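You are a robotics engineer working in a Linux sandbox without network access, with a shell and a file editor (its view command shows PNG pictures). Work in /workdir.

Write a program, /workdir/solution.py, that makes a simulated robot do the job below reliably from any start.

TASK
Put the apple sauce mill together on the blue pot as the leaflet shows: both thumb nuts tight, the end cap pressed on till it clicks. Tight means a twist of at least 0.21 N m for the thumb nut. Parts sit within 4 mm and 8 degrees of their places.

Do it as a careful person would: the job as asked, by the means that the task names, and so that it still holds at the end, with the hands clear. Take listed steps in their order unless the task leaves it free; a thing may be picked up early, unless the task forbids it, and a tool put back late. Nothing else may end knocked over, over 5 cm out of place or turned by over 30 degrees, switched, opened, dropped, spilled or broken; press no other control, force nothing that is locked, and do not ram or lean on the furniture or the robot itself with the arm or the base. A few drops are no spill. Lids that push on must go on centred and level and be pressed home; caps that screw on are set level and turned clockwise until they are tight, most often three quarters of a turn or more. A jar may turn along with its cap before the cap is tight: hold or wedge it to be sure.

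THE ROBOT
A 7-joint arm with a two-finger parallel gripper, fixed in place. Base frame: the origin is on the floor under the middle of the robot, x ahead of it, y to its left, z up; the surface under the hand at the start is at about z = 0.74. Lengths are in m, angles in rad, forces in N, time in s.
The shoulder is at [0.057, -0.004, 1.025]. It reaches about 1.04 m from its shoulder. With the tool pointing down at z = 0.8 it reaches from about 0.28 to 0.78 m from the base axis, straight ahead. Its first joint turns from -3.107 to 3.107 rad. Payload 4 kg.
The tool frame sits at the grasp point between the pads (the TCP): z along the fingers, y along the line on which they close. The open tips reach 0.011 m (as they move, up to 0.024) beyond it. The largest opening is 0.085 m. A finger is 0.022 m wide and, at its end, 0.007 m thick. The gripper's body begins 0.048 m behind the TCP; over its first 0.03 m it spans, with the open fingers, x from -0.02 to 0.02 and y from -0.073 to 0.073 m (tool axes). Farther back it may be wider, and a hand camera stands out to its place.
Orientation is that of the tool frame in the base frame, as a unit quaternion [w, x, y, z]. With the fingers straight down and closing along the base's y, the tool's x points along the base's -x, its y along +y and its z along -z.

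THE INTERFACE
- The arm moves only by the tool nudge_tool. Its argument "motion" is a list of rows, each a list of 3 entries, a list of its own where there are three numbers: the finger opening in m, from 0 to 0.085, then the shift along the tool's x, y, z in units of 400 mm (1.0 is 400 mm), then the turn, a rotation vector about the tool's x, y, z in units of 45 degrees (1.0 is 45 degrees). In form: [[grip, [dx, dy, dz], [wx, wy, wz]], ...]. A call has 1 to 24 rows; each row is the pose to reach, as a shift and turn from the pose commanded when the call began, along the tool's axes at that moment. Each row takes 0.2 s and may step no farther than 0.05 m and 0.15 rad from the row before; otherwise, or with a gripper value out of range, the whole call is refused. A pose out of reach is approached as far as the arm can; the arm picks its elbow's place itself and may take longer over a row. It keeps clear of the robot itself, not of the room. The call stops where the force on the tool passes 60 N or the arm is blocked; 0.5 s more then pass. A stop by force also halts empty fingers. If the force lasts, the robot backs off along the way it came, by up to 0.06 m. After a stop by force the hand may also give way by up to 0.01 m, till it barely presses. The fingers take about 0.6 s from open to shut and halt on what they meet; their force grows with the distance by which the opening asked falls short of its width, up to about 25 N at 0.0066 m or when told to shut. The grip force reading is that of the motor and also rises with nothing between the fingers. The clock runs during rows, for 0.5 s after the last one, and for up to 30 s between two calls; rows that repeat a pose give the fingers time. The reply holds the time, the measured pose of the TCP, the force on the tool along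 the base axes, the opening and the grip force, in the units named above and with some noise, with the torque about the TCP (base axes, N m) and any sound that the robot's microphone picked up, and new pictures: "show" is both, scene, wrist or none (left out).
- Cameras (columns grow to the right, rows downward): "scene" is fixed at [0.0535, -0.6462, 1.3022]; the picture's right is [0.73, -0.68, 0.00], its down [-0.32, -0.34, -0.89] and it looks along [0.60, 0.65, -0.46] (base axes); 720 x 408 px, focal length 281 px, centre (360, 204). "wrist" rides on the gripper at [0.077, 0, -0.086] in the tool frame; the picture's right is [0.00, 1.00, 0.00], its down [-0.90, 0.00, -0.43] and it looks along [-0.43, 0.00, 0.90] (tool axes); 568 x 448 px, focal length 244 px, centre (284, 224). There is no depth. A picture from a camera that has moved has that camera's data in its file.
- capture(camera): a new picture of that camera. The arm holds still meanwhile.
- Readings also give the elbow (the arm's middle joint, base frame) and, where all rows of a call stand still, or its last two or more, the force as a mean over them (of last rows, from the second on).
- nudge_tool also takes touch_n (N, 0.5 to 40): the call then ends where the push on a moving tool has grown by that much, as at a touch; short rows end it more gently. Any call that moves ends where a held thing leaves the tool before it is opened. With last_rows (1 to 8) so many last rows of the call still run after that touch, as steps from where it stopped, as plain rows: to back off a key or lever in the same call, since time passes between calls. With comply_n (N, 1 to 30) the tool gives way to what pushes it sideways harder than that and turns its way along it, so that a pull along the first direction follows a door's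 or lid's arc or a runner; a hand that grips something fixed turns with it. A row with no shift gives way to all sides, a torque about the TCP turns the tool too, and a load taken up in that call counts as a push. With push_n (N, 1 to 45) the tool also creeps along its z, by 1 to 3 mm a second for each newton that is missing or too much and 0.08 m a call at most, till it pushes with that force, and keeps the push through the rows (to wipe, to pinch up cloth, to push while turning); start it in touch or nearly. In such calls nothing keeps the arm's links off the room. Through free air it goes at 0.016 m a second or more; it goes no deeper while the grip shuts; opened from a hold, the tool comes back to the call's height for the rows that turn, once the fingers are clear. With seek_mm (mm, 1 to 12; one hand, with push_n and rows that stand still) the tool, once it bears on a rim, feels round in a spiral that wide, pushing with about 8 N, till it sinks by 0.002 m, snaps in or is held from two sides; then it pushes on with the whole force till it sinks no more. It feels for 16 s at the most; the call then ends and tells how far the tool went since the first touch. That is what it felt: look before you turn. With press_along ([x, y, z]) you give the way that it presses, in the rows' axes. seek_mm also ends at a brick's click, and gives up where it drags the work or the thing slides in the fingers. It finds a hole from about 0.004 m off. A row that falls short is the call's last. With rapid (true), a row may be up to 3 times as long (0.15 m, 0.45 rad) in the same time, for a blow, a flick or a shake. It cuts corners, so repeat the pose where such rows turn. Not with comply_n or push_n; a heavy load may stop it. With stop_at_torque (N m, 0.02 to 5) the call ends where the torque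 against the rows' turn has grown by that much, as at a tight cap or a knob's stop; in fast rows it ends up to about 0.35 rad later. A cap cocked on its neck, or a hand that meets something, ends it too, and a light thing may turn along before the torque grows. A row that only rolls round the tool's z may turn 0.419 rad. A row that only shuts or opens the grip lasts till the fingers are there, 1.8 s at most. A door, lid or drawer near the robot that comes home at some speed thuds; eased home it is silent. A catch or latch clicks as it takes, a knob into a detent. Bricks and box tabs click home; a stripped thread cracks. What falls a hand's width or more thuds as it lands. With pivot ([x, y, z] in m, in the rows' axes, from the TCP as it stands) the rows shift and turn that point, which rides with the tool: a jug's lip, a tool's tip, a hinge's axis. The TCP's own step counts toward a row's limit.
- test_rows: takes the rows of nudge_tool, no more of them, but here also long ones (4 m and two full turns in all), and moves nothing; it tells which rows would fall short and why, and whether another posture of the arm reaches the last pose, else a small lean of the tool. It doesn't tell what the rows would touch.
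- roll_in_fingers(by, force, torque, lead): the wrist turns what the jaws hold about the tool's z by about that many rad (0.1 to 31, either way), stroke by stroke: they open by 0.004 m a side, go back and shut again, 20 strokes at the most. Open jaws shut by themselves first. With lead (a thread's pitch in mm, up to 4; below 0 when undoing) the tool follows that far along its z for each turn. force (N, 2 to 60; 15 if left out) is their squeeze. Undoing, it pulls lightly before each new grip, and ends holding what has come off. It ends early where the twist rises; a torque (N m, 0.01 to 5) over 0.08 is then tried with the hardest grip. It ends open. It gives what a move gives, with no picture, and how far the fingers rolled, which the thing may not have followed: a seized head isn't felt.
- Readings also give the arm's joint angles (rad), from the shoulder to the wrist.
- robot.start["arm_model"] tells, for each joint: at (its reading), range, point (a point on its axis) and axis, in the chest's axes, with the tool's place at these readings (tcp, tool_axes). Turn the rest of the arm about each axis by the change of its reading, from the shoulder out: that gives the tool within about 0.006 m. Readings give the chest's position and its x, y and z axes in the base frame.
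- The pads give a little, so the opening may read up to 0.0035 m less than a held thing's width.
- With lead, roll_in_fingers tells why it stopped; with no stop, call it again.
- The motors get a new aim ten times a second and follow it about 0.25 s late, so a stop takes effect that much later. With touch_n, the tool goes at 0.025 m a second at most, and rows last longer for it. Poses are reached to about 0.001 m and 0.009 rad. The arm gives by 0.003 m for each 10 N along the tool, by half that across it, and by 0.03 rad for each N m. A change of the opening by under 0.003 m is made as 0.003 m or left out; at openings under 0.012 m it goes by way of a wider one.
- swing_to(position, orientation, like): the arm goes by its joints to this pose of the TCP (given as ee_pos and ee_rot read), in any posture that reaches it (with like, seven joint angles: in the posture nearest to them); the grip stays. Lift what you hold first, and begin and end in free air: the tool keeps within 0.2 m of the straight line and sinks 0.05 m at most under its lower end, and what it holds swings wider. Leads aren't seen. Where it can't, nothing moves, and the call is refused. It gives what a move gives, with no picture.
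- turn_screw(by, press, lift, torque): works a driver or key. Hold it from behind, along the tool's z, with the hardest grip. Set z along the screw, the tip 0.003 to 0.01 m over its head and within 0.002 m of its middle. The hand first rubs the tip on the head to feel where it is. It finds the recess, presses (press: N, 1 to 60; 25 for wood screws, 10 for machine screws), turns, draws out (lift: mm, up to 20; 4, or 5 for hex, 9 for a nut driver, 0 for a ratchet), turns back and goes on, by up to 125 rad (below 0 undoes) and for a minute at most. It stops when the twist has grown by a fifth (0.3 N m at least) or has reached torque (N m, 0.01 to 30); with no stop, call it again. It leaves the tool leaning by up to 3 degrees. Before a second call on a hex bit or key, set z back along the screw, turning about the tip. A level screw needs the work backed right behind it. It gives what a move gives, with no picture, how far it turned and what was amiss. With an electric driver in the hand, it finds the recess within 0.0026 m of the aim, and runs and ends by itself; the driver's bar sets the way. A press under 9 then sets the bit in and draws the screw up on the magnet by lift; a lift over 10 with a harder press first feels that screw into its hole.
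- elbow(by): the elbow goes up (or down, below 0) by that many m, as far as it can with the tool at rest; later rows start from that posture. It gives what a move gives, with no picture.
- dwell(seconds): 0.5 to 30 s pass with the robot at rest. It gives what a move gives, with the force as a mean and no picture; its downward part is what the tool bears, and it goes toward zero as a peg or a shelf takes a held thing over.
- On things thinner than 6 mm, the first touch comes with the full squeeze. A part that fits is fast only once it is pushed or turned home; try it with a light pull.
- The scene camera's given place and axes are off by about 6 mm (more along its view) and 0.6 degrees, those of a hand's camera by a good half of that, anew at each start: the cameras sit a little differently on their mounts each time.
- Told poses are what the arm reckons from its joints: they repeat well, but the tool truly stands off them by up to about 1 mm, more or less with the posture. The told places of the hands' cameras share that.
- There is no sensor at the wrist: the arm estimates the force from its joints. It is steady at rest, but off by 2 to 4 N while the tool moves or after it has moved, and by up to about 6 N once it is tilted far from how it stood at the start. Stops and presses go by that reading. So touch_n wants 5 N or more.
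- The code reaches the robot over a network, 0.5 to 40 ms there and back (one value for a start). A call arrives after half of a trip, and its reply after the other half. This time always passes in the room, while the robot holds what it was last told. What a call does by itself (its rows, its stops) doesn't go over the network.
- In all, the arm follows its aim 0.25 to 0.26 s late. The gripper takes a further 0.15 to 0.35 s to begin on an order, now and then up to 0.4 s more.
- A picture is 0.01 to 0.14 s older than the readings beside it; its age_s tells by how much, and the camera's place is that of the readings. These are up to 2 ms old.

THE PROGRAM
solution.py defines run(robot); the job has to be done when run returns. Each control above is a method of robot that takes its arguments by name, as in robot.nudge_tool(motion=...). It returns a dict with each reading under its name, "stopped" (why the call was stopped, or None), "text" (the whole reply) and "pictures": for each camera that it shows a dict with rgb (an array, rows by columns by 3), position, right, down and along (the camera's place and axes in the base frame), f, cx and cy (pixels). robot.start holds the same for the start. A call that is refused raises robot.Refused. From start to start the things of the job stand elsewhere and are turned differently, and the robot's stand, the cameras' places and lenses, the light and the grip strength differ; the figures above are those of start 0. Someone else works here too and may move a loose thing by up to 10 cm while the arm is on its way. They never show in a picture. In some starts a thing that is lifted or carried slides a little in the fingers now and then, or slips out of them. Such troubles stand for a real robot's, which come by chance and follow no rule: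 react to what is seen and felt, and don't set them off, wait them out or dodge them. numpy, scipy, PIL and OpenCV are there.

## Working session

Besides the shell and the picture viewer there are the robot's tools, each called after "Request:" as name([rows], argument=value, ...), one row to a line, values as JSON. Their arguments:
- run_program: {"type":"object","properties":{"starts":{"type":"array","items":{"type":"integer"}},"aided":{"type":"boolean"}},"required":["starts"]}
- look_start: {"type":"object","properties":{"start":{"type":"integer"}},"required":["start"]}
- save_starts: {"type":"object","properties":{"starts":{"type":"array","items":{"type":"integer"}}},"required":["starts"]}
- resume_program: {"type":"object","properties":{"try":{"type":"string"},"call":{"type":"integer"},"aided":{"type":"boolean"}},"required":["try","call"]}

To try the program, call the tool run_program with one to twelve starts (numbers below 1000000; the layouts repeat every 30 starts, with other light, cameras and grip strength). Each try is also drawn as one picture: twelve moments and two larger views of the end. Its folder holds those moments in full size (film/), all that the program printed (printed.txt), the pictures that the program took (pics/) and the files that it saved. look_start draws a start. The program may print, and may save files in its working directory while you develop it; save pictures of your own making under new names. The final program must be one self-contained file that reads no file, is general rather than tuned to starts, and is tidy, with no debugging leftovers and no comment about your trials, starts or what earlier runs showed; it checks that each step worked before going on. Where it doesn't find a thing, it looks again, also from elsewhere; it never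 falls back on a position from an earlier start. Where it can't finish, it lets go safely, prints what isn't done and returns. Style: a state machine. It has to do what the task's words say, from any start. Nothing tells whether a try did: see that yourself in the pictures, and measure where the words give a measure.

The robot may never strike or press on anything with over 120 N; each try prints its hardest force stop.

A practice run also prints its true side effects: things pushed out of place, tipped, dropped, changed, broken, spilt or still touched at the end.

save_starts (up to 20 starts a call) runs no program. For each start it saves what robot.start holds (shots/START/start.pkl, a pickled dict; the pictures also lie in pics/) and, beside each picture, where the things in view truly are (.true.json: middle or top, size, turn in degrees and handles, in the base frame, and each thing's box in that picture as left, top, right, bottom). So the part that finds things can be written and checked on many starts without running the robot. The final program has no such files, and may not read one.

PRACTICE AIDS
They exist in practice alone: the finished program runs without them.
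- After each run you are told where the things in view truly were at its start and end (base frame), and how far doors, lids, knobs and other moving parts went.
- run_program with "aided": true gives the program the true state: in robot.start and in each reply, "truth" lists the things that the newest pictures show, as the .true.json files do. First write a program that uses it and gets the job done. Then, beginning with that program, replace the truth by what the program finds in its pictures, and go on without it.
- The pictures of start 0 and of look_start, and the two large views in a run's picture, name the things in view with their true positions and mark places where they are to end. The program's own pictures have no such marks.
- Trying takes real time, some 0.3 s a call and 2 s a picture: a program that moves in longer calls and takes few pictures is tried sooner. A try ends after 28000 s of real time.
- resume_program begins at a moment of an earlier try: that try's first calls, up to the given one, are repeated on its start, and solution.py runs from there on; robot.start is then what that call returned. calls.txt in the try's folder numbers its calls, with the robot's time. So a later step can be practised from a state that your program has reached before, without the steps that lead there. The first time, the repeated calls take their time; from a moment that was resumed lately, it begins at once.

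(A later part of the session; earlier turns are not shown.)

```bash
cd /workdir && wc -l src/*.py && cat src/10_geometry.py src/20_models.py
```

```text
  189 src/10_geometry.py
  178 src/20_models.py
  149 src/30_vision.py
  240 src/35_finder.py
  128 src/40_hand.py
  424 src/50_planner.py
  513 src/60_job.py
 1821 total
from collections import Counter, namedtuple
from functools import cached_property

import cv2
import numpy as np
from scipy.spatial import cKDTree
from scipy.spatial.transform import Rotation

MM = 0.001
TABLE = 0.74
UP = np.array([0.0, 0.0, 1.0])


# ---------------------------------------------------------------- poses (4 x 4 matrices)

def pose(at=(0, 0, 0), turn=(0, 0, 0)):
    """A pose from a position and a rotation vector."""
    T = np.eye(4)
    T[:3, :3] = cv2.Rodrigues(np.array(turn, float))[0]
    T[:3, 3] = at
    return T


def shift(x=0.0, y=0.0, z=0.0):
    return pose((x, y, z))


def rot_x(a):
    return pose(turn=(a, 0, 0))


def rot_y(a):
    return pose(turn=(0, a, 0))


def rot_z(a):
    return pose(turn=(0, 0, a))


def inv(T):
    out = np.eye(4)
    out[:3, :3] = T[:3, :3].T
    out[:3, 3] = -T[:3, :3].T @ T[:3, 3]
    return out


def apply(T, points):
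    return np.asarray(points) @ T[:3, :3].T + T[:3, 3]


def moved(T, by=(0, 0, 0), turn=(0, 0, 0)):
    """T shifted, and turned about its own origin, in the axes of the frame it is given in."""
    out = pose(turn=turn) @ T
    out[:3, 3] = T[:3, 3] + by
    return out


def turn_between(A, B):
    """The rotation vector from A to B, in A's axes."""
    return Rotation.from_matrix(A[:3, :3].T @ B[:3, :3]).as_rotvec()


def distance(A, B):
    return float(np.linalg.norm(A[:3, 3] - B[:3, 3]))


def yaw_of(T):
    return float(np.arctan2(T[1, 0], T[0, 0]))


def lean_of(T):
    return float(np.arccos(np.clip(T[2, 2], -1, 1)))


def wrap(a, period=2 * np.pi):
    return (a + period / 2) % period - period / 2


def unit(v):
    return v / np.maximum(np.linalg.norm(v, axis=-1, keepdims=True), 1e-12)


# ---------------------------------------------------------------- shapes

class Shape:
    """A surface as triangles, and as short pieces of edge with the normals of the faces beside them."""

    FIELDS = ("point", "tangent", "length", "left", "right", "sharp", "weight", "triangles")

    def __init__(self, **arrays):
        self.__dict__.update(arrays)

    def __add__(self, other):
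        return Shape(**{k: np.concatenate([getattr(self, k), getattr(other, k)]) for k in self.FIELDS})

    def placed(self, T):
        R = T[:3, :3].T
        return Shape(**dict(self.__dict__, point=apply(T, self.point), triangles=apply(T, self.triangles),
                            tangent=self.tangent @ R, left=self.left @ R, right=self.right @ R))

    def twice(self):
        """The shape together with its copy half a turn round."""
        return self + self.placed(rot_z(np.pi))

    def outline(self, eye):
        """Indices of the pieces that show as edges from a point, the shape's own cover left aside."""
        to_eye = eye - self.point
        a = np.einsum("ij,ij->i", self.left, to_eye) > 0
        b = np.einsum("ij,ij->i", self.right, to_eye) > 0
        return np.flatnonzero(np.where(self.sharp, a | b, a != b) & (self.weight > 0))


def pieces(count):
    return max(1, int(np.ceil(count)))


def make_shape(edges, quads, spacing):
    """edges: (from, to, normal, normal, sharp, weight); quads: four corners each; all in mm."""
    rows = []
    for a, b, left, right, sharp, weight in edges:
        length = np.linalg.norm(b - a)
        n = pieces(length / spacing)
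        rows += [(MM * (a + (b - a) * (i + 0.5) / n), (b - a) / length, MM * length / n, left, right, sharp, weight)
                 for i in range(n)]
    quads = MM * np.array(quads, float)
    columns = [np.array(c) for c in zip(*rows)] + [np.concatenate([quads[:, :3], quads[:, [0, 2, 3]]])]
    return Shape(**dict(zip(Shape.FIELDS, columns)))


def lathe(profile, sides=32, spacing=2.0):
    """A turned shape. profile: (radius, height[, weight of that rim]) in mm, outward along the foot, then up."""
    def ring(r, z, angles):
        return np.c_[r * np.cos(angles), r * np.sin(angles), np.full(len(angles), z)]

    angles = np.arange(sides + 1) * 2 * np.pi / sides
    rings = [ring(p[0] / np.cos(np.pi / sides), p[1], angles) for p in profile]
    normals = [unit(ring(b[1] - a[1], a[0] - b[0], angles + np.pi / sides)) for a, b in zip(profile, profile[1:])]
    edges, quads = [], []
    for i, p in enumerate(profile):
        below, above = normals[max(i - 1, 0)], normals[min(i, len(normals) - 1)]
        sharp = below is above or below[0] @ above[0] < 0.8
        for k in range(sides):
            if p[0] > 0:
                edges.append((rings[i][k], rings[i][k + 1], below[k], above[k], sharp, p[2] if len(p) > 2 else 1))
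            if i < len(normals):
                quads.append([rings[i][k], rings[i][k + 1], rings[i + 1][k + 1], rings[i + 1][k]])
                if abs(above[0, 2]) < 0.95:
                    edges.append((rings[i][k], rings[i + 1][k], above[k], above[(k - 1) % sides], False, 1))
    return make_shape(edges, quads, spacing)


def block(x, y, z, foot=1.0, spacing=2.0):
    """A box between two limits on each axis, in mm; foot is the weight of its lower edges."""
    low, high = ([np.array([x[i], y[j], h], float) for i, j in ((0, 0), (1, 0), (1, 1), (0, 1))] for h in z)
    sides = [np.array(n, float) for n in ((0, -1, 0), (1, 0, 0), (0, 1, 0), (-1, 0, 0))]
    edges, quads = [], [low[::-1], high]
    for k in range(4):
        m = (k + 1) % 4
        edges += [(high[k], high[m], UP, sides[k], True, 1), (low[k], low[m], -UP, sides[k], True, foot),
                  (low[k], high[k], sides[k], sides[k - 1], True, foot)]
        quads.append([low[k], low[m], high[m], high[k]])
    return make_shape(edges, quads, spacing)


def sheet(corners, spacing=2.0):
    """A thin plate with the given corners in mm."""
    c = np.array(corners, float)
    edges = [(a, b, UP, -UP, True, 1) for a, b in zip(c, np.roll(c, -1, axis=0))]
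    return make_shape(edges, [[c[0], a, b, b] for a, b in zip(c[1:], c[2:])], spacing)


def bore(radius, z, x=0.0, weight=1.0):
    """The mouth of a hole in an upper face."""
    return lathe([(radius + 0.01, z, 0), (radius, z, weight)], sides=24).placed(shift(MM * x))


def covered(points, triangles):
    """Which points a triangle hides from the origin."""
    a, b, c = triangles[:, 0], triangles[:, 1], triangles[:, 2]
    normal = np.cross(b - a, c - a)
    side = np.einsum("ij,ij->i", normal, a)
    keep = np.abs(side) > 1e-13
    a, b, c, normal, side = a[keep], b[keep], c[keep], normal[keep], side[keep]
    sign = np.sign(side)[:, None]
    near = (points * (1 - 1.2 * MM / np.linalg.norm(points, axis=1, keepdims=True))).astype(np.float32)
    hit = near @ (normal / side[:, None]).T.astype(np.float32) > 1
    for u, v in ((a, b), (b, c), (c, a)):
        hit &= near @ (np.cross(u, v) * sign).T.astype(np.float32) > 0
    return hit.any(axis=1)


# ---------------------------------------------------------------- the hand

CAMERA = pose((0.0762, 0.0, -0.0858)) @ rot_y(-0.4443) @ rot_z(np.pi / 2)


def tip_of(opening):
    """How far the finger tips reach beyond the TCP at an opening."""
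    return np.interp(opening, (0, 0.02, 0.04, 0.06, 0.085), (0.0242, 0.0238, 0.0218, 0.0183, 0.011))


def corners_of(x, y, z):
    return np.array([(i, j, k) for i in x for j in y for k in z])


def finger_ends(opening):
    """The corners of the finger tips, in the tool's frame."""
    return corners_of((-0.011, 0.011), (-opening / 2 - 0.007, opening / 2 + 0.007), (tip_of(opening),))


def hand_hulls(opening):
    """Corner points of convex bodies that hold the fingers and the palm, in the tool's frame."""
    half, tip = opening / 2, tip_of(opening) - 0.001
    pad = corners_of((-0.011, 0.011), (half, half + 0.0075), (tip, tip - 0.038))
    back = corners_of((-0.008, 0.008), (half + 0.003, half + 0.015), (tip - 0.008, tip - 0.04))
    link = np.vstack([corners_of((-0.015, 0.015), (half, half + 0.031), (tip - 0.038, tip - 0.05)),
                      corners_of((-0.02, 0.02), (0.004 + half / 3, 0.075), (-0.07,))])
    palm = corners_of((-0.02, 0.02), (-0.03, 0.03), (-0.053, -0.07))
    return [h * (1, side, 1) for h in (pad, back, link) for side in (1, -1)] + [palm]


def hand_balls(opening):
    """Balls (x, y, z, radius) that fill the fingers, the hand, its camera and the wrist, in the tool's frame."""
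    half, tip = opening / 2, tip_of(opening)
    side = [(x, half + 0.005, tip - z, 0.0055) for x in (-0.006, 0.006) for z in (0.0055, 0.013)]
    side += [(x, half + 0.0075, tip - z, 0.008) for x in (-0.003, 0.003) for z in (0.02, 0.03)]
    side += [(0, half + 0.016, tip - z, 0.016) for z in (0.048, 0.06)] + [(0, y, -0.068, 0.02) for y in (0.015, 0.035, 0.053)]
    middle = [(0, 0, -0.1, 0.04), (0.05, 0, -0.1, 0.028), (0.08, 0, -0.097, 0.028)]
    middle += [(0, 0, -z, 0.048) for z in np.arange(0.135, 0.33, 0.035)]
    return np.vstack([side, np.array(side) * (1, -1, 1, 1), middle])


# ---------------------------------------------------------------- the parts (mm, from the foot's middle)

STUD = 104


def rounded_top(radius, top, fillet):
    return [(radius - fillet * (1 - np.cos(a)), top - fillet * (1 - np.sin(a)))
            for a in np.linspace(0, np.pi / 2, 4)] + [(0, top)]


def pot_shape():
    post = lathe([(7.45, 74.4), (7.45, 121.7), (2.85, 121.7), (2.85, 146, 0), (2, 147), (0, 147)], 16)
    lug = block((78, 119), (-17.7, 17.7), (70.4, 74.4), foot=0.3) + post.placed(shift(STUD * MM))
    return lathe([(77.7, 0, 0.3), (77.7, 79.3), (73, 79.3), (73, 8, 0), (0, 8)], 48, 4) + lug.twice()


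def ears_shape():
    ear = block((85, 119), (-14, 14), (64, 66), foot=0.5) + bore(4, 66, STUD, weight=1.5)
    ear.weight = ear.weight * (ear.point[:, 0] > 87 * MM)
    return ear.twice()


def hopper_shape():
    wall = [(54, 0, 0.3), (54, 12, 0), (86.7, 66), (84.6, 66), (52.2, 9.7, 0.5), (52.2, 2.8, 0.5), (43, 2.8), (43, 0, 0)]
    return lathe(wall, 48, 4) + ears_shape()


def disc_shape():
    return lathe([(0, 0), (50.6, 0, 0.3), (50.6, 3), (10, 3), (10, 20), (4.5, 20), (3.3, 19), (3.3, 8, 0), (0, 8)], 40, 3)


def rotor_shape():
    blade = sheet([(12, -8.7, 16.8), (40.3, -24, 2.8), (47.2, 0, 14.8), (40.2, 24, 26.4), (12, 8.6, 24.9)])
    shaft = lathe([(0, 0), (2.8, 0, 0), (2.8, 15, 0), (12.5, 15), (12.5, 27), (5, 27), (5, 73), (0, 73)], 24)
    pin = lathe([(2.8, 84), (2.8, 94, 0), (2, 95), (0, 95)], 16)
    return shaft + block((-3.5, 3.5), (-3.5, 3.5), (73, 84)) + pin + blade.twice()


def nut_shape():
    wheel = [(3.1, 0), (7, 0, 0), (7, 4.5, 0), (13.3, 4.5), (13.3, 18), (3.1, 18), (3.1, 0, 0)]
    return lathe(wheel, 24, 1.5) + bore(6.3, 18)


def crank_shape():
    hole = sheet([(-4.2, -4.2, 12.1), (4.2, -4.2, 12.1), (4.2, 4.2, 12.1), (-4.2, 4.2, 12.1)])
    knob = lathe([(7.3, 5), (11.85, 17)] + rounded_top(11.85, 42, 5), 24).placed(shift(64 * MM))
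    return block((-11, 11), (-11, 11), (0, 12.1), 0.3) + hole + block((11, 72.5), (-7.8, 7.8), (0, 5), 0.3) + knob


SHAPES = {
    "pot": pot_shape(),
    "hopper": hopper_shape(),
    "ears": ears_shape(),
    "disc": disc_shape(),
    "rotor": rotor_shape(),
    "sleeve": lathe([(5.6, 0), (10.4, 0), (10.4, 30), (5.6, 30), (5.6, 0, 0)], 24, 1.5),
    "bar": block((-119, 119), (-12, 12), (0, 10), 0.3) + bore(5.5, 10) + bore(3.6, 10, STUD).twice(),
    "nut": nut_shape(),
    "crank": crank_shape(),
    "cap": lathe([(0, 10, 0), (3.1, 10, 0), (3.1, 0, 2), (9.3, 0)] + rounded_top(9.3, 16, 3), 24, 1.5),
}


def fibonacci_sphere(count):
    z = 1 - (2 * np.arange(count) + 1) / count
    a = np.arange(count) * np.pi * (3 - np.sqrt(5))
    return np.c_[np.sqrt(1 - z * z) * np.cos(a), np.sqrt(1 - z * z) * np.sin(a), z].astype(np.float32)


SIDES = fibonacci_sphere(150)


def thinned(points, cell):
    return points[np.unique(np.round(points / cell), axis=0, return_index=True)[1]]


def cloud_of(shape):
    """Points all over a shape's surface."""
    a, b, c = shape.triangles.transpose(1, 0, 2)
    area = np.linalg.norm(np.cross(b - a, c - a), axis=1) / 2
    random = np.random.default_rng(0)
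    count = int(area.sum() / (2 * MM) ** 2)
    chosen = shape.triangles[random.choice(len(area), count, p=area / area.sum())]
    return thinned(np.vstack([shape.point, np.einsum("ij,ijk->ik", random.dirichlet([1, 1, 1], count), chosen)]), 0.003)


class Kind:
    """What is known about a part before it is seen.

    period: the turn about its axis after which it looks the same (0: any turn). spots: points inside it
    with the paint they show. rests: which way is up, in its own axes, in each way that it can lie.
    """

    def __init__(self, name, period, spots, rests=()):
        self.name, self.shape, self.period = name, SHAPES[name], period
        self.paints = [s[0] for s in spots]
        self.spots = MM * np.array([s[1:] for s in spots], float)
        self.middle = (self.shape.point.min(axis=0) + self.shape.point.max(axis=0)) / 2
        self.size = float(np.linalg.norm(self.shape.point - self.middle, axis=1).max())
        self.cloud = cloud_of(self.shape)
        self.rests = [self.resting(unit(np.array(up, float))) for up in (UP, *rests)]
        self.sketches = np.array([self.sketch(side) for side in SIDES], np.float32)

    def resting(self, up):
        axis = unit(np.cross(up, UP) + [1e-9, 0, 0])
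        return shift(z=-(self.shape.point @ up).min()) @ pose(turn=axis * np.arccos(up[2]))

    def sketch(self, side, count=64):
        """Evenly spread points of the edges that show from one side, and their tangents."""
        shape, eye = self.shape, self.middle + 0.3 * side
        index = shape.outline(eye)
        index = index[~covered(shape.point[index] - eye, shape.triangles - eye)]
        seen = np.cumsum((shape.weight * shape.length)[index] * np.linalg.norm(np.cross(shape.tangent[index], side), axis=1))
        index = index[np.searchsorted(seen, (np.arange(count) + 0.5) / count * seen[-1])]
        return shape.point[index], shape.tangent[index]


def around(paint, radius, z, count=4):
    return [(paint, radius * np.cos(a), radius * np.sin(a), z) for a in np.arange(count) * 2 * np.pi / count]


KINDS = {kind.name: kind for kind in (
    Kind("pot", np.pi, [("blue", x, y, 74) for x in (90, -90) for y in (0, 12, -12)]),
    Kind("hopper", np.pi, around("steel", 85, 66, 8)),
    Kind("ears", np.pi, around("steel", STUD, 66, 2)),
    Kind("disc", 0, [("steel", 0, 0, 10)] + around("steel", 36, 3)),
    Kind("rotor", np.pi, [("steel", 0, 0, z) for z in (22, 50, 85)] + around("steel", 36, 17, 2),
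         [(-0.271, -0.455, 0.848), (-0.074, 0.964, -0.254)]),
    Kind("sleeve", 0, [("green", 0, 0, 15)] + around("green", 8, 24), [(1, 0, 0)]),
    Kind("bar", np.pi, [("red", x, 0, 8) for x in (20, -20, 60, -60, 92, -92)]),
    Kind("nut", 0, [("black", 0, 0, 8)] + around("black", 10, 14), [(1, 0, 0), (0, 0, -1), (-0.58, 0, 0.81)]),
    Kind("crank", 2 * np.pi, [("wood", 64, 0, 28), ("steel", 0, 0, 8), ("steel", 25, 0, 3)],
         [(0, 1, 0), (0, -1, 0), (0.4, 0, -0.915)]),
    Kind("cap", 0, [("yellow", 0, 0, 9)], [(1, 0, 0), (0, 0, -1)]),
)}
```

```bash
cd /workdir && cat src/30_vision.py src/35_finder.py
```

```text
# ---------------------------------------------------------------- pictures

def rigid(position, x, y, z):
    u, _, vt = np.linalg.svd(np.stack([x, y, z], axis=1))
    T = np.eye(4)
    T[:3, :3], T[:3, 3] = u @ vt, position
    return T


def sample(image, uv, mode=cv2.INTER_LINEAR):
    """The image's values at an array of pixel positions; zero outside."""
    flat = uv.reshape(-1, 2).astype(np.float32)
    padded = np.zeros((-(-max(len(flat), 1) // 1024) * 1024, 2), np.float32)
    padded[:len(flat)] = flat
    out = cv2.remap(image, padded.reshape(-1, 1024, 2), None, mode)
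    return out.reshape(len(padded), -1)[:len(flat)].reshape(uv.shape[:-1] + image.shape[2:])


class View:
    """A picture of the hand's camera, with the pose it was taken from and its colour gradients."""

    def __init__(self, picture, opening, mount):
        self.rgb = picture["rgb"]
        self.f = picture["f"]
        self.centre = np.array([picture["cx"], picture["cy"]], np.float32) - 0.5
        self.told = rigid(*(picture[k] for k in ("position", "right", "down", "along")))
        self.opening = opening
        self.remount(mount)
        smooth = cv2.GaussianBlur(self.rgb.astype(np.float32), (0, 0), 0.7)
        level = cv2.GaussianBlur(smooth.mean(axis=2), (0, 0), 3)[..., None] + 25
        self.gx = cv2.Scharr(smooth, cv2.CV_32F, 1, 0, scale=1 / 32) / level
        self.gy = cv2.Scharr(smooth, cv2.CV_32F, 0, 1, scale=1 / 32) / level
        self.grain = float(np.median(np.linalg.norm(self.gx[:250], axis=2)))

    @cached_property
    def tensor(self):
        """At each pixel: cosine and sine of twice the angle of an edge's normal, and the edge's strength."""
        xx, yy, xy = ((a * b).sum(axis=2) for a, b in ((self.gx, self.gx), (self.gy, self.gy), (self.gx, self.gy)))
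        return np.dstack([xx - yy, 2 * xy, xx + yy]) / (xx + yy + (2.5 * self.grain + 0.015) ** 2)[..., None]

    @cached_property
    def paints(self):
        return {name: np.round(255 * match).astype(np.uint8) for name, match in paints_of(self).items()}

    def remount(self, mount):
        """Takes on a correction of the camera's told place on the hand."""
        self.camera = self.told @ mount
        self.free = self.clear_of_hand(mount)
        self.open = self.free.astype(np.float32) / 255
        self.fields = {}

    def edge_field(self, blur):
        """The direction of the edges within about blur of each pixel."""
        level = int(np.clip(np.round(2 * np.log2(max(blur, 1))), 0, 6))
        if level not in self.fields:
            blur = 2 ** (level / 2)
            field = cv2.GaussianBlur(self.tensor[..., :2] * self.open[..., None], (0, 0), blur) * (0.7 + 0.5 * blur)
            self.fields[level] = field / np.maximum(np.linalg.norm(field, axis=2, keepdims=True), 1)
        return self.fields[level]

    def hide(self, shape, T):
        """Leaves what a known thing covers out of later searches."""
        mask = np.ones_like(self.open)
        for corners in np.round(self.project(apply(T, shape.triangles))).clip(-2000, 2000).astype(np.int32):
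            cv2.fillConvexPoly(mask, corners, 0)
        self.open *= cv2.erode(mask, np.ones((5, 5), np.uint8))
        self.fields = {}

    def clear_of_hand(self, mount):
        mask = np.full(self.rgb.shape[:2], 255, np.uint8)
        for hull in hand_hulls(self.opening):
            corners = self.pixels(apply(inv(CAMERA @ mount), hull))
            cv2.fillConvexPoly(mask, cv2.convexHull(np.round(corners).astype(np.int32)), 0)
        return cv2.erode(mask, np.ones((5, 5), np.uint8), borderValue=0)

    def pixels(self, points):
        """Pixel positions of points in the camera's frame."""
        return points[..., :2] * (float(self.f) / np.maximum(points[..., 2:], 0.005)) + self.centre

    def project(self, points):
        return self.pixels(apply(inv(self.camera), points))

    def on_level(self, uv, z):
        """Where the rays through pixels meet a level plane."""
        rays = np.concatenate([(uv - self.centre) / self.f, np.ones(uv.shape[:-1] + (1,))], axis=-1)
        rays = rays @ self.camera[:3, :3].T
        return self.camera[:3, 3] + rays * (z - self.camera[2, 3]) / np.minimum(rays[..., 2:], -1e-3)

    def edges(self, shape, T, cover=None, masked=True):
        """The pieces of a shape at T (camera frame) that show: indices, pixels, normals and weights."""
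        index = shape.outline(inv(T)[:3, 3])
        points = apply(T, shape.point[index])
        uv = self.pixels(points)
        seen = sample(self.free if masked else np.ones_like(self.free), uv, cv2.INTER_NEAREST) > 0
        triangles = apply(T, shape.triangles)
        if cover is not None:
            triangles = np.concatenate([triangles, apply(inv(self.camera), cover)])
        seen[seen] = ~covered(points[seen], triangles)
        index, points, uv = index[seen], points[seen], uv[seen]
        along = self.pixels(points + shape.tangent[index] @ T[:3, :3].T * shape.length[index, None]) - uv
        weight = shape.weight[index] * np.minimum(np.linalg.norm(along, axis=1), 4) / 4
        return index, uv, unit(along[:, ::-1] * [1, -1]), weight

    def nearest_edges(self, uv, normal, reach):
        """For each pixel, how far along its normal the likeliest edge lies, and how clear it is (0 to 1)."""
        steps = np.arange(-np.ceil(4 * reach + 2), np.ceil(4 * reach + 2) + 1) / 2
        spots = uv[:, None] + steps[:, None] * normal[:, None]
        gx, gy = sample(self.gx, spots, cv2.INTER_CUBIC), sample(self.gy, spots, cv2.INTER_CUBIC)
        nx, ny = normal[:, None, :1], normal[:, None, 1:]
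        across, along = np.linalg.norm(gx * nx + gy * ny, axis=2), np.linalg.norm(gx * ny - gy * nx, axis=2)
        before, here, after = across[:, :-2], across[:, 1:-1], across[:, 2:]
        clear = here ** 2 / (here ** 2 + 6 * along[:, 1:-1] ** 2 + (2 * self.grain + 0.008) ** 2)
        clear *= (here > before) & (here >= after)
        offset = steps[1:-1] + 0.25 * (after - before) / np.maximum(2 * here - before - after, 1e-9)
        best = np.argmax(clear * here ** 0.3 * np.exp(-0.5 * (offset / reach) ** 2), axis=1)[:, None]
        clear = np.take_along_axis(clear, best, 1)[:, 0]
        return np.take_along_axis(offset, best, 1)[:, 0] * (clear > 0), clear


def adjust(sights, spread, reaches, start=None):
    """Finds the numbers x that lay the shapes' edges on those of the pictures.

    sights(x) lists (view, shape, pose in the camera's frame, options of View.edges); spread is how far each
    number may stray from 0. Gives x, the share of the edges that were met, and x's standard errors.
    """
    spread = np.asarray(spread, float)
    x = np.zeros(len(spread)) if start is None else start / spread
    share, normal_matrix = 0.0, np.eye(len(x))
    for reach in reaches:
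        now = sights(x * spread)
        nudged = [sights((x + 0.01 * e) * spread) for e in np.eye(len(x))]
        rows = []
        for k, (view, shape, T, options) in enumerate(now):
            index, uv, normal, weight = view.edges(shape, T, **options)
            slopes = [((view.pixels(apply(s[k][2], s[k][1].point[index])) - uv) * normal).sum(1) / 0.01
                      for s in nudged]
            rows.append(np.column_stack([weight, *view.nearest_edges(uv, normal, reach), *slopes]))
        rows = np.concatenate(rows)
        weight, offset, clear, J = rows[:, 0], rows[:, 1], rows[:, 2], rows[:, 3:]
        step = np.zeros(len(x))
        for _ in range(5):
            w = weight * clear / (1 + ((offset - J @ step) / (0.6 * reach)) ** 2) ** 2 / (0.3 + 0.4 * reach) ** 2
            normal_matrix = J.T @ (J * w[:, None]) + np.eye(len(x))
            step = np.linalg.solve(normal_matrix, J.T @ (w * offset) - x)
        x = x + step
        share = (weight * clear * np.exp(-0.5 * ((offset - J @ step) / 0.8) ** 2)).sum() / (weight.sum() + 3)
    return x * spread, float(share), np.sqrt(np.diag(np.linalg.inv(normal_matrix))) * spread


# ---------------------------------------------------------------- finding parts

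WIDE = (6, 4, 3, 2, 1.5, 1, 0.7)
PADS = shift(z=0.016)


def ramp(value, none, full):
    return np.clip((value - none) / (full - none), 0, 1)


def paints_of(view):
    """For each paint, how well each pixel matches it; colours are taken relative to the table's."""
    image = np.log(cv2.GaussianBlur(view.rgb.astype(np.float32), (0, 0), 1) + 8)
    image -= np.median(image[view.free > 0], axis=0)
    red, blue, light = image[..., 0] - image[..., 1], image[..., 2] - image[..., 1], image.mean(axis=2)
    busy = cv2.dilate(view.tensor[..., 2], np.ones((5, 5), np.uint8))
    return {
        "red": ramp(red, 0.3, 0.55),
        "blue": ramp(blue - red, 0.25, 0.5),
        "green": ramp(-red - blue, 0.45, 0.8) * ramp(-red, 0.1, 0.3),
        "yellow": ramp(-blue, 0.35, 0.6) * ramp(red, 0, 0.08) * ramp(light, -1.1, -0.8),
        "wood": ramp(-blue, 0.1, 0.2) * ramp(red, 0.06, 0.13) * ramp(red, 0.6, 0.4),
        "black": ramp(-light, 0.45, 0.85) * ramp(np.abs(red), 0.35, 0.2),
        "steel": ramp(busy, 0.2, 0.5) * ramp(np.abs(red), 0.25, 0.12) * ramp(np.abs(blue - 0.05), 0.3, 0.2),
    }


def seen_from(view, poses):
    return (inv(view.camera) @ poses).astype(np.float32)


def paint_rating(views, kind, poses, count=None):
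    """How well the part's spots show their paints at each pose (0 to 1)."""
    total, seen = np.zeros((2, len(poses)))
    for view in views:
        C = seen_from(view, poses)
        for paint, spot in list(zip(kind.paints, kind.spots.astype(np.float32)))[:count]:
            uv = view.pixels(C[:, :3, :3] @ spot + C[:, :3, 3])
            free = sample(view.open, uv, cv2.INTER_NEAREST)
            total += sample(view.paints[paint], uv, cv2.INTER_NEAREST) * free / 255
            seen += free
    return total / (seen + 0.2 * len(kind.paints[:count]))


def edge_rating(views, kind, poses, slack, every=1):
    """How well the pictures' edges run along the part's at each pose, give or take slack (m)."""
    total, seen = np.zeros((2, len(poses)))
    for view in views:
        C = seen_from(view, poses)
        middle = C[:, :3, :3] @ kind.middle.astype(np.float32) + C[:, :3, 3]
        off = np.abs(view.pixels(middle) - view.centre) - kind.size * view.f / np.maximum(middle[:, 2:], 0.05)
        near = np.flatnonzero((off < view.centre).all(axis=1))
        if not len(near):
            continue
        C, middle = C[near], middle[near]
        back = C[:, :3, :3].transpose(0, 2, 1)
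        sketch = kind.sketches[np.argmax(-(back @ middle[..., None])[..., 0] @ SIDES.T, axis=1), :, ::every]
        points, tangents = sketch[:, 0] @ back + C[:, None, :3, 3], sketch[:, 1] @ back
        du, dv = (tangents[..., i] * points[..., 2] - points[..., i] * tangents[..., 2] for i in (0, 1))
        uv = view.pixels(points)
        field = sample(view.edge_field(slack * view.f / np.median(middle[:, 2])), uv)
        free = sample(view.open, uv, cv2.INTER_NEAREST)
        along = (field[..., 0] * (dv * dv - du * du) - field[..., 1] * 2 * du * dv) / (du * du + dv * dv + 1e-12)
        total[near] += (along * free).mean(axis=1)
        seen[near] += free.mean(axis=1)
    return total / (seen + 0.7)


def rating(views, kind, poses, slack):
    """Paints and edges together; of many poses only the promising ones are rated in full."""
    paint = ramp(paint_rating(views, kind, poses), 0.1, 0.7)
    good = np.flatnonzero(paint > min(0.8, 0.5 * paint.max(initial=0)))
    if len(good) > 8000:
        rough = [edge_rating(views, kind, poses[part], slack, 4) for part in np.array_split(good, len(good) // 8000)]
        good = good[np.argsort(-np.concatenate(rough))[:8000]]
    out = np.zeros(len(poses))
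    out[good] = edge_rating(views, kind, poses[good], slack) * paint[good]
    return out


def best_few(kind, poses, scores, count, apart):
    """The best poses, no two of them closer than apart."""
    order = np.argsort(-scores)[:3000]
    order = order[scores[order] > 0]
    marks = kind.spots[[0, -1] if kind.period else [0]]
    where = (poses[order, None, :3, :3] @ marks[..., None])[..., 0] + poses[order, None, :3, 3]
    chosen, left = [], np.arange(len(order))
    while len(left) and len(chosen) < count:
        chosen.append(order[left[0]])
        left = left[np.linalg.norm(where[left] - where[left[0]], axis=2).max(axis=1) > apart]
    return poses[chosen]


def freedom(kind, T):
    """Which of the three shifts and three turns are open to a part that lies like this."""
    if kind.name == "rotor" or lean_of(T) > 0.1 or abs(T[2, 3] - TABLE) > 0.0001:
        return np.ones(6)
    return np.array([1, 1, 0, 0, 0, kind.period > 0], float)


def jittered(kind, poses, step, count, random):
    x = random.normal(size=(len(poses), count, 6)) * np.array([freedom(kind, T) for T in poses])[:, None]
    x[:, 0] = 0
    out = np.repeat(poses, count, axis=0)
    x = x.reshape(-1, 6) * step
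    middle = out[:, :3, :3] @ kind.middle + out[:, :3, 3]
    out[:, :3, :3] = Rotation.from_rotvec(x[:, 3:] / kind.size).as_matrix() @ out[:, :3, :3]
    out[:, :3, 3] = middle + x[:, :3] - out[:, :3, :3] @ kind.middle
    return out


def first_guesses(views, kind, rest, area, level, step):
    """Poses all over an area of the table at which the part's first spot shows its paint."""
    x, y = np.meshgrid(*(np.arange(low, high, step) for low, high in area))
    cells = np.c_[x.ravel(), y.ravel(), np.full(x.size, level)]
    rest = moved(rest, -apply(rest, kind.spots[0]) * [1, 1, 0])
    poses = np.tile(rest, (len(cells), 1, 1))
    poses[:, :3, 3] += cells
    cells = cells[paint_rating(views, kind, poses, 1) > 0.4]
    arm = np.linalg.norm(apply(rest, kind.shape.point)[:, :2], axis=1).max()
    turns = pieces(2 * np.pi * arm / (2 * step)) if kind.period or abs(rest[2, 2]) < 0.99 else 1
    poses = np.tile([rot_z(2 * np.pi * k / turns) @ rest for k in range(turns)], (len(cells), 1, 1))
    poses[:, :3, 3] += np.repeat(cells, turns, axis=0)
    return poses


def fitted(views, kind, T, spread=0.002, free=None, reaches=(3, 2, 1.5, 1, 0.7), **options):
    """The pose near T that lays the part on the pictures' edges, and the share of its edges that are met."""
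    free = freedom(kind, T) if free is None else np.array(free, float)
    spreads = free * spread / np.repeat([1, kind.size], 3)
    open_ = np.flatnonzero(free)

    def placed(x):
        full = np.zeros(6)
        full[open_] = x
        return moved(T @ pose(kind.middle), full[:3], full[3:]) @ pose(-kind.middle)

    def sights(x):
        P = placed(x)
        return [(view, kind.shape, inv(view.camera) @ P, options) for view in views]

    x, share, _ = adjust(sights, spreads[open_], reaches)
    return placed(x), share


def search(views, kind, area, levels=(TABLE,)):
    """The likeliest pose of a part in an area ((x from, to), (y from, to)), and how sure it is; or None and 0."""
    random = np.random.default_rng(0)
    step = float(np.clip(kind.size / 8, 0.004, 0.012))
    poses = [first_guesses(views, kind, rest, area, level, step) for rest in kind.rests for level in levels]
    poses = np.concatenate([best_few(kind, p, rating(views, kind, p, step / 2), 25, 1.5 * step) for p in poses])
    for scale, keep in ((0.5, 30), (0.4, 16), (0.3, 8), (0.2, 3)):
        if len(poses):
            poses = jittered(kind, poses, scale * step, 100, random)
            poses = best_few(kind, poses, rating(views, kind, poses, scale * step * 0.7), keep, step)
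    if kind.name == "hopper":
        poses = [turned_by_ears(views, fitted(views, kind, T)[0]) for T in poses]
    return max((confirmed(views, kind, T) for T in poses), key=certainty, default=(None, 0.0))


def certainty(found):
    return found[1]


def turned_by_ears(views, T):
    """The hopper's pose turned about its axis till its ears, faint beside the rim, lie on the pictures' edges."""
    ears = KINDS["ears"]
    poses = np.array([T @ rot_z(a) for a in np.radians(np.arange(0, 180, 0.5))])
    poses = best_few(ears, poses, edge_rating(views, ears, poses, 0.0012), 10, 0.005)
    return max((fitted(views, ears, P, free=(0, 0, 0, 0, 0, 1)) for P in poses), key=certainty, default=(T, 0))[0]


def confirmed(views, kind, T, **options):
    """The pose of a part that lies about T, and how sure it is that the part is there (0 to 1)."""
    T, share = fitted(views, kind, T, **options)
    return T, float(np.sqrt(share * max(rating(views, kind, T[None], 0.001)[0], 0)))


def calibrated(views, things):
    """The correction of the camera's place on the hand under which all pictures agree on (shape, pose) things."""
    def sights(x):
        mount = pose(x[:3], x[3:6])
        poses = [moved(T, (*p[:2], 0), p[2] * UP) for (_, T), p in zip(things, x[6:].reshape(-1, 3))]
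        return [(view, shape, inv(view.told @ mount) @ T, {}) for view in views for (shape, _), T in zip(things, poses)]

    spread = [0.004] * 3 + [0.008] * 3 + [0.004, 0.004, 0.03] * len(things)
    x, share, _ = adjust(sights, spread, (8, 5, 3, 2, 1.5, 1, 0.7))
    return pose(x[:3], x[3:6]), share


def slid_poses(kind, taken, count=12000):
    """Poses in the tool's frame to which a part may have slid, swung or spun between the pads."""
    random = np.random.default_rng(0)
    swing = np.outer(random.normal(size=count) * random.choice([0.03, 0.12, 0.3], count), (0, 1, 0))
    spin = np.outer(random.uniform(-np.pi, np.pi, count) * (kind.name == "rotor"), UP)
    slid, spun = np.tile(np.eye(4), (2, count, 1, 1))
    slid[:, :3, :3], spun[:, :3, :3] = (Rotation.from_rotvec(turn).as_matrix() for turn in (swing, spin))
    slid[:, 0, 3], slid[:, 2, 3] = random.normal(0, 0.003, count), random.uniform(-0.006, 0.028, count)
    return PADS @ slid @ inv(PADS) @ taken @ spun


def held_pose(view, kind, taken):
    """A held part's pose in the tool's frame, given how it was taken, and the share of its edges that are met."""
    tool = view.told @ inv(CAMERA)
    eye = inv(view.camera) @ tool

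    def fit(guess, spread):
        def placed(x):
            return PADS @ pose(x[:3], x[3:6]) @ inv(PADS) @ guess @ rot_z(x[6])

        x, share, _ = adjust(lambda x: [(view, kind.shape, eye @ placed(x), {})], spread, WIDE)
        return placed(x), share

    T, share = fit(taken, (0.001, 0.0006, 0.003, 0.012, 0.03, 0.012, 0.01))
    if share < 0.55:
        poses = slid_poses(kind, taken)
        for guess in best_few(kind, poses, edge_rating([view], kind, tool @ poses, 0.0015), 6, 0.003):
            other = fit(guess, (0.002, 0.0006, 0.003, 0.012, 0.06, 0.012, 0.05))
            if other[1] > share + 0.06:
                T, share = other
    return T, share


def clutter_in(views, area):
    """Points of the wooden and black things that stand about: places that show so in every picture."""
    x, y, z = np.meshgrid(*(np.arange(low, high, 0.008) for low, high in area),
                          TABLE + np.arange(0.012, 0.14, 0.01), indexing="ij")
    points = np.stack([x, y, z], axis=-1).astype(np.float32)
    shown, seen = np.zeros((2,) + x.shape)
    for view in views:
        uv = view.project(points)
        free = sample(view.open, uv, cv2.INTER_NEAREST)
        foreign = (view.paints["wood"] > 150) | (view.paints["black"] > 225)
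        shown += free * sample(cv2.dilate(foreign.astype(np.uint8), np.ones((3, 3), np.uint8)), uv, cv2.INTER_NEAREST)
        seen += free
    solid = (seen >= 2) & (shown >= seen)
    solid[..., 1:] = np.logical_and.accumulate(solid[..., 1:], axis=2)
    return points[solid].astype(float)
```

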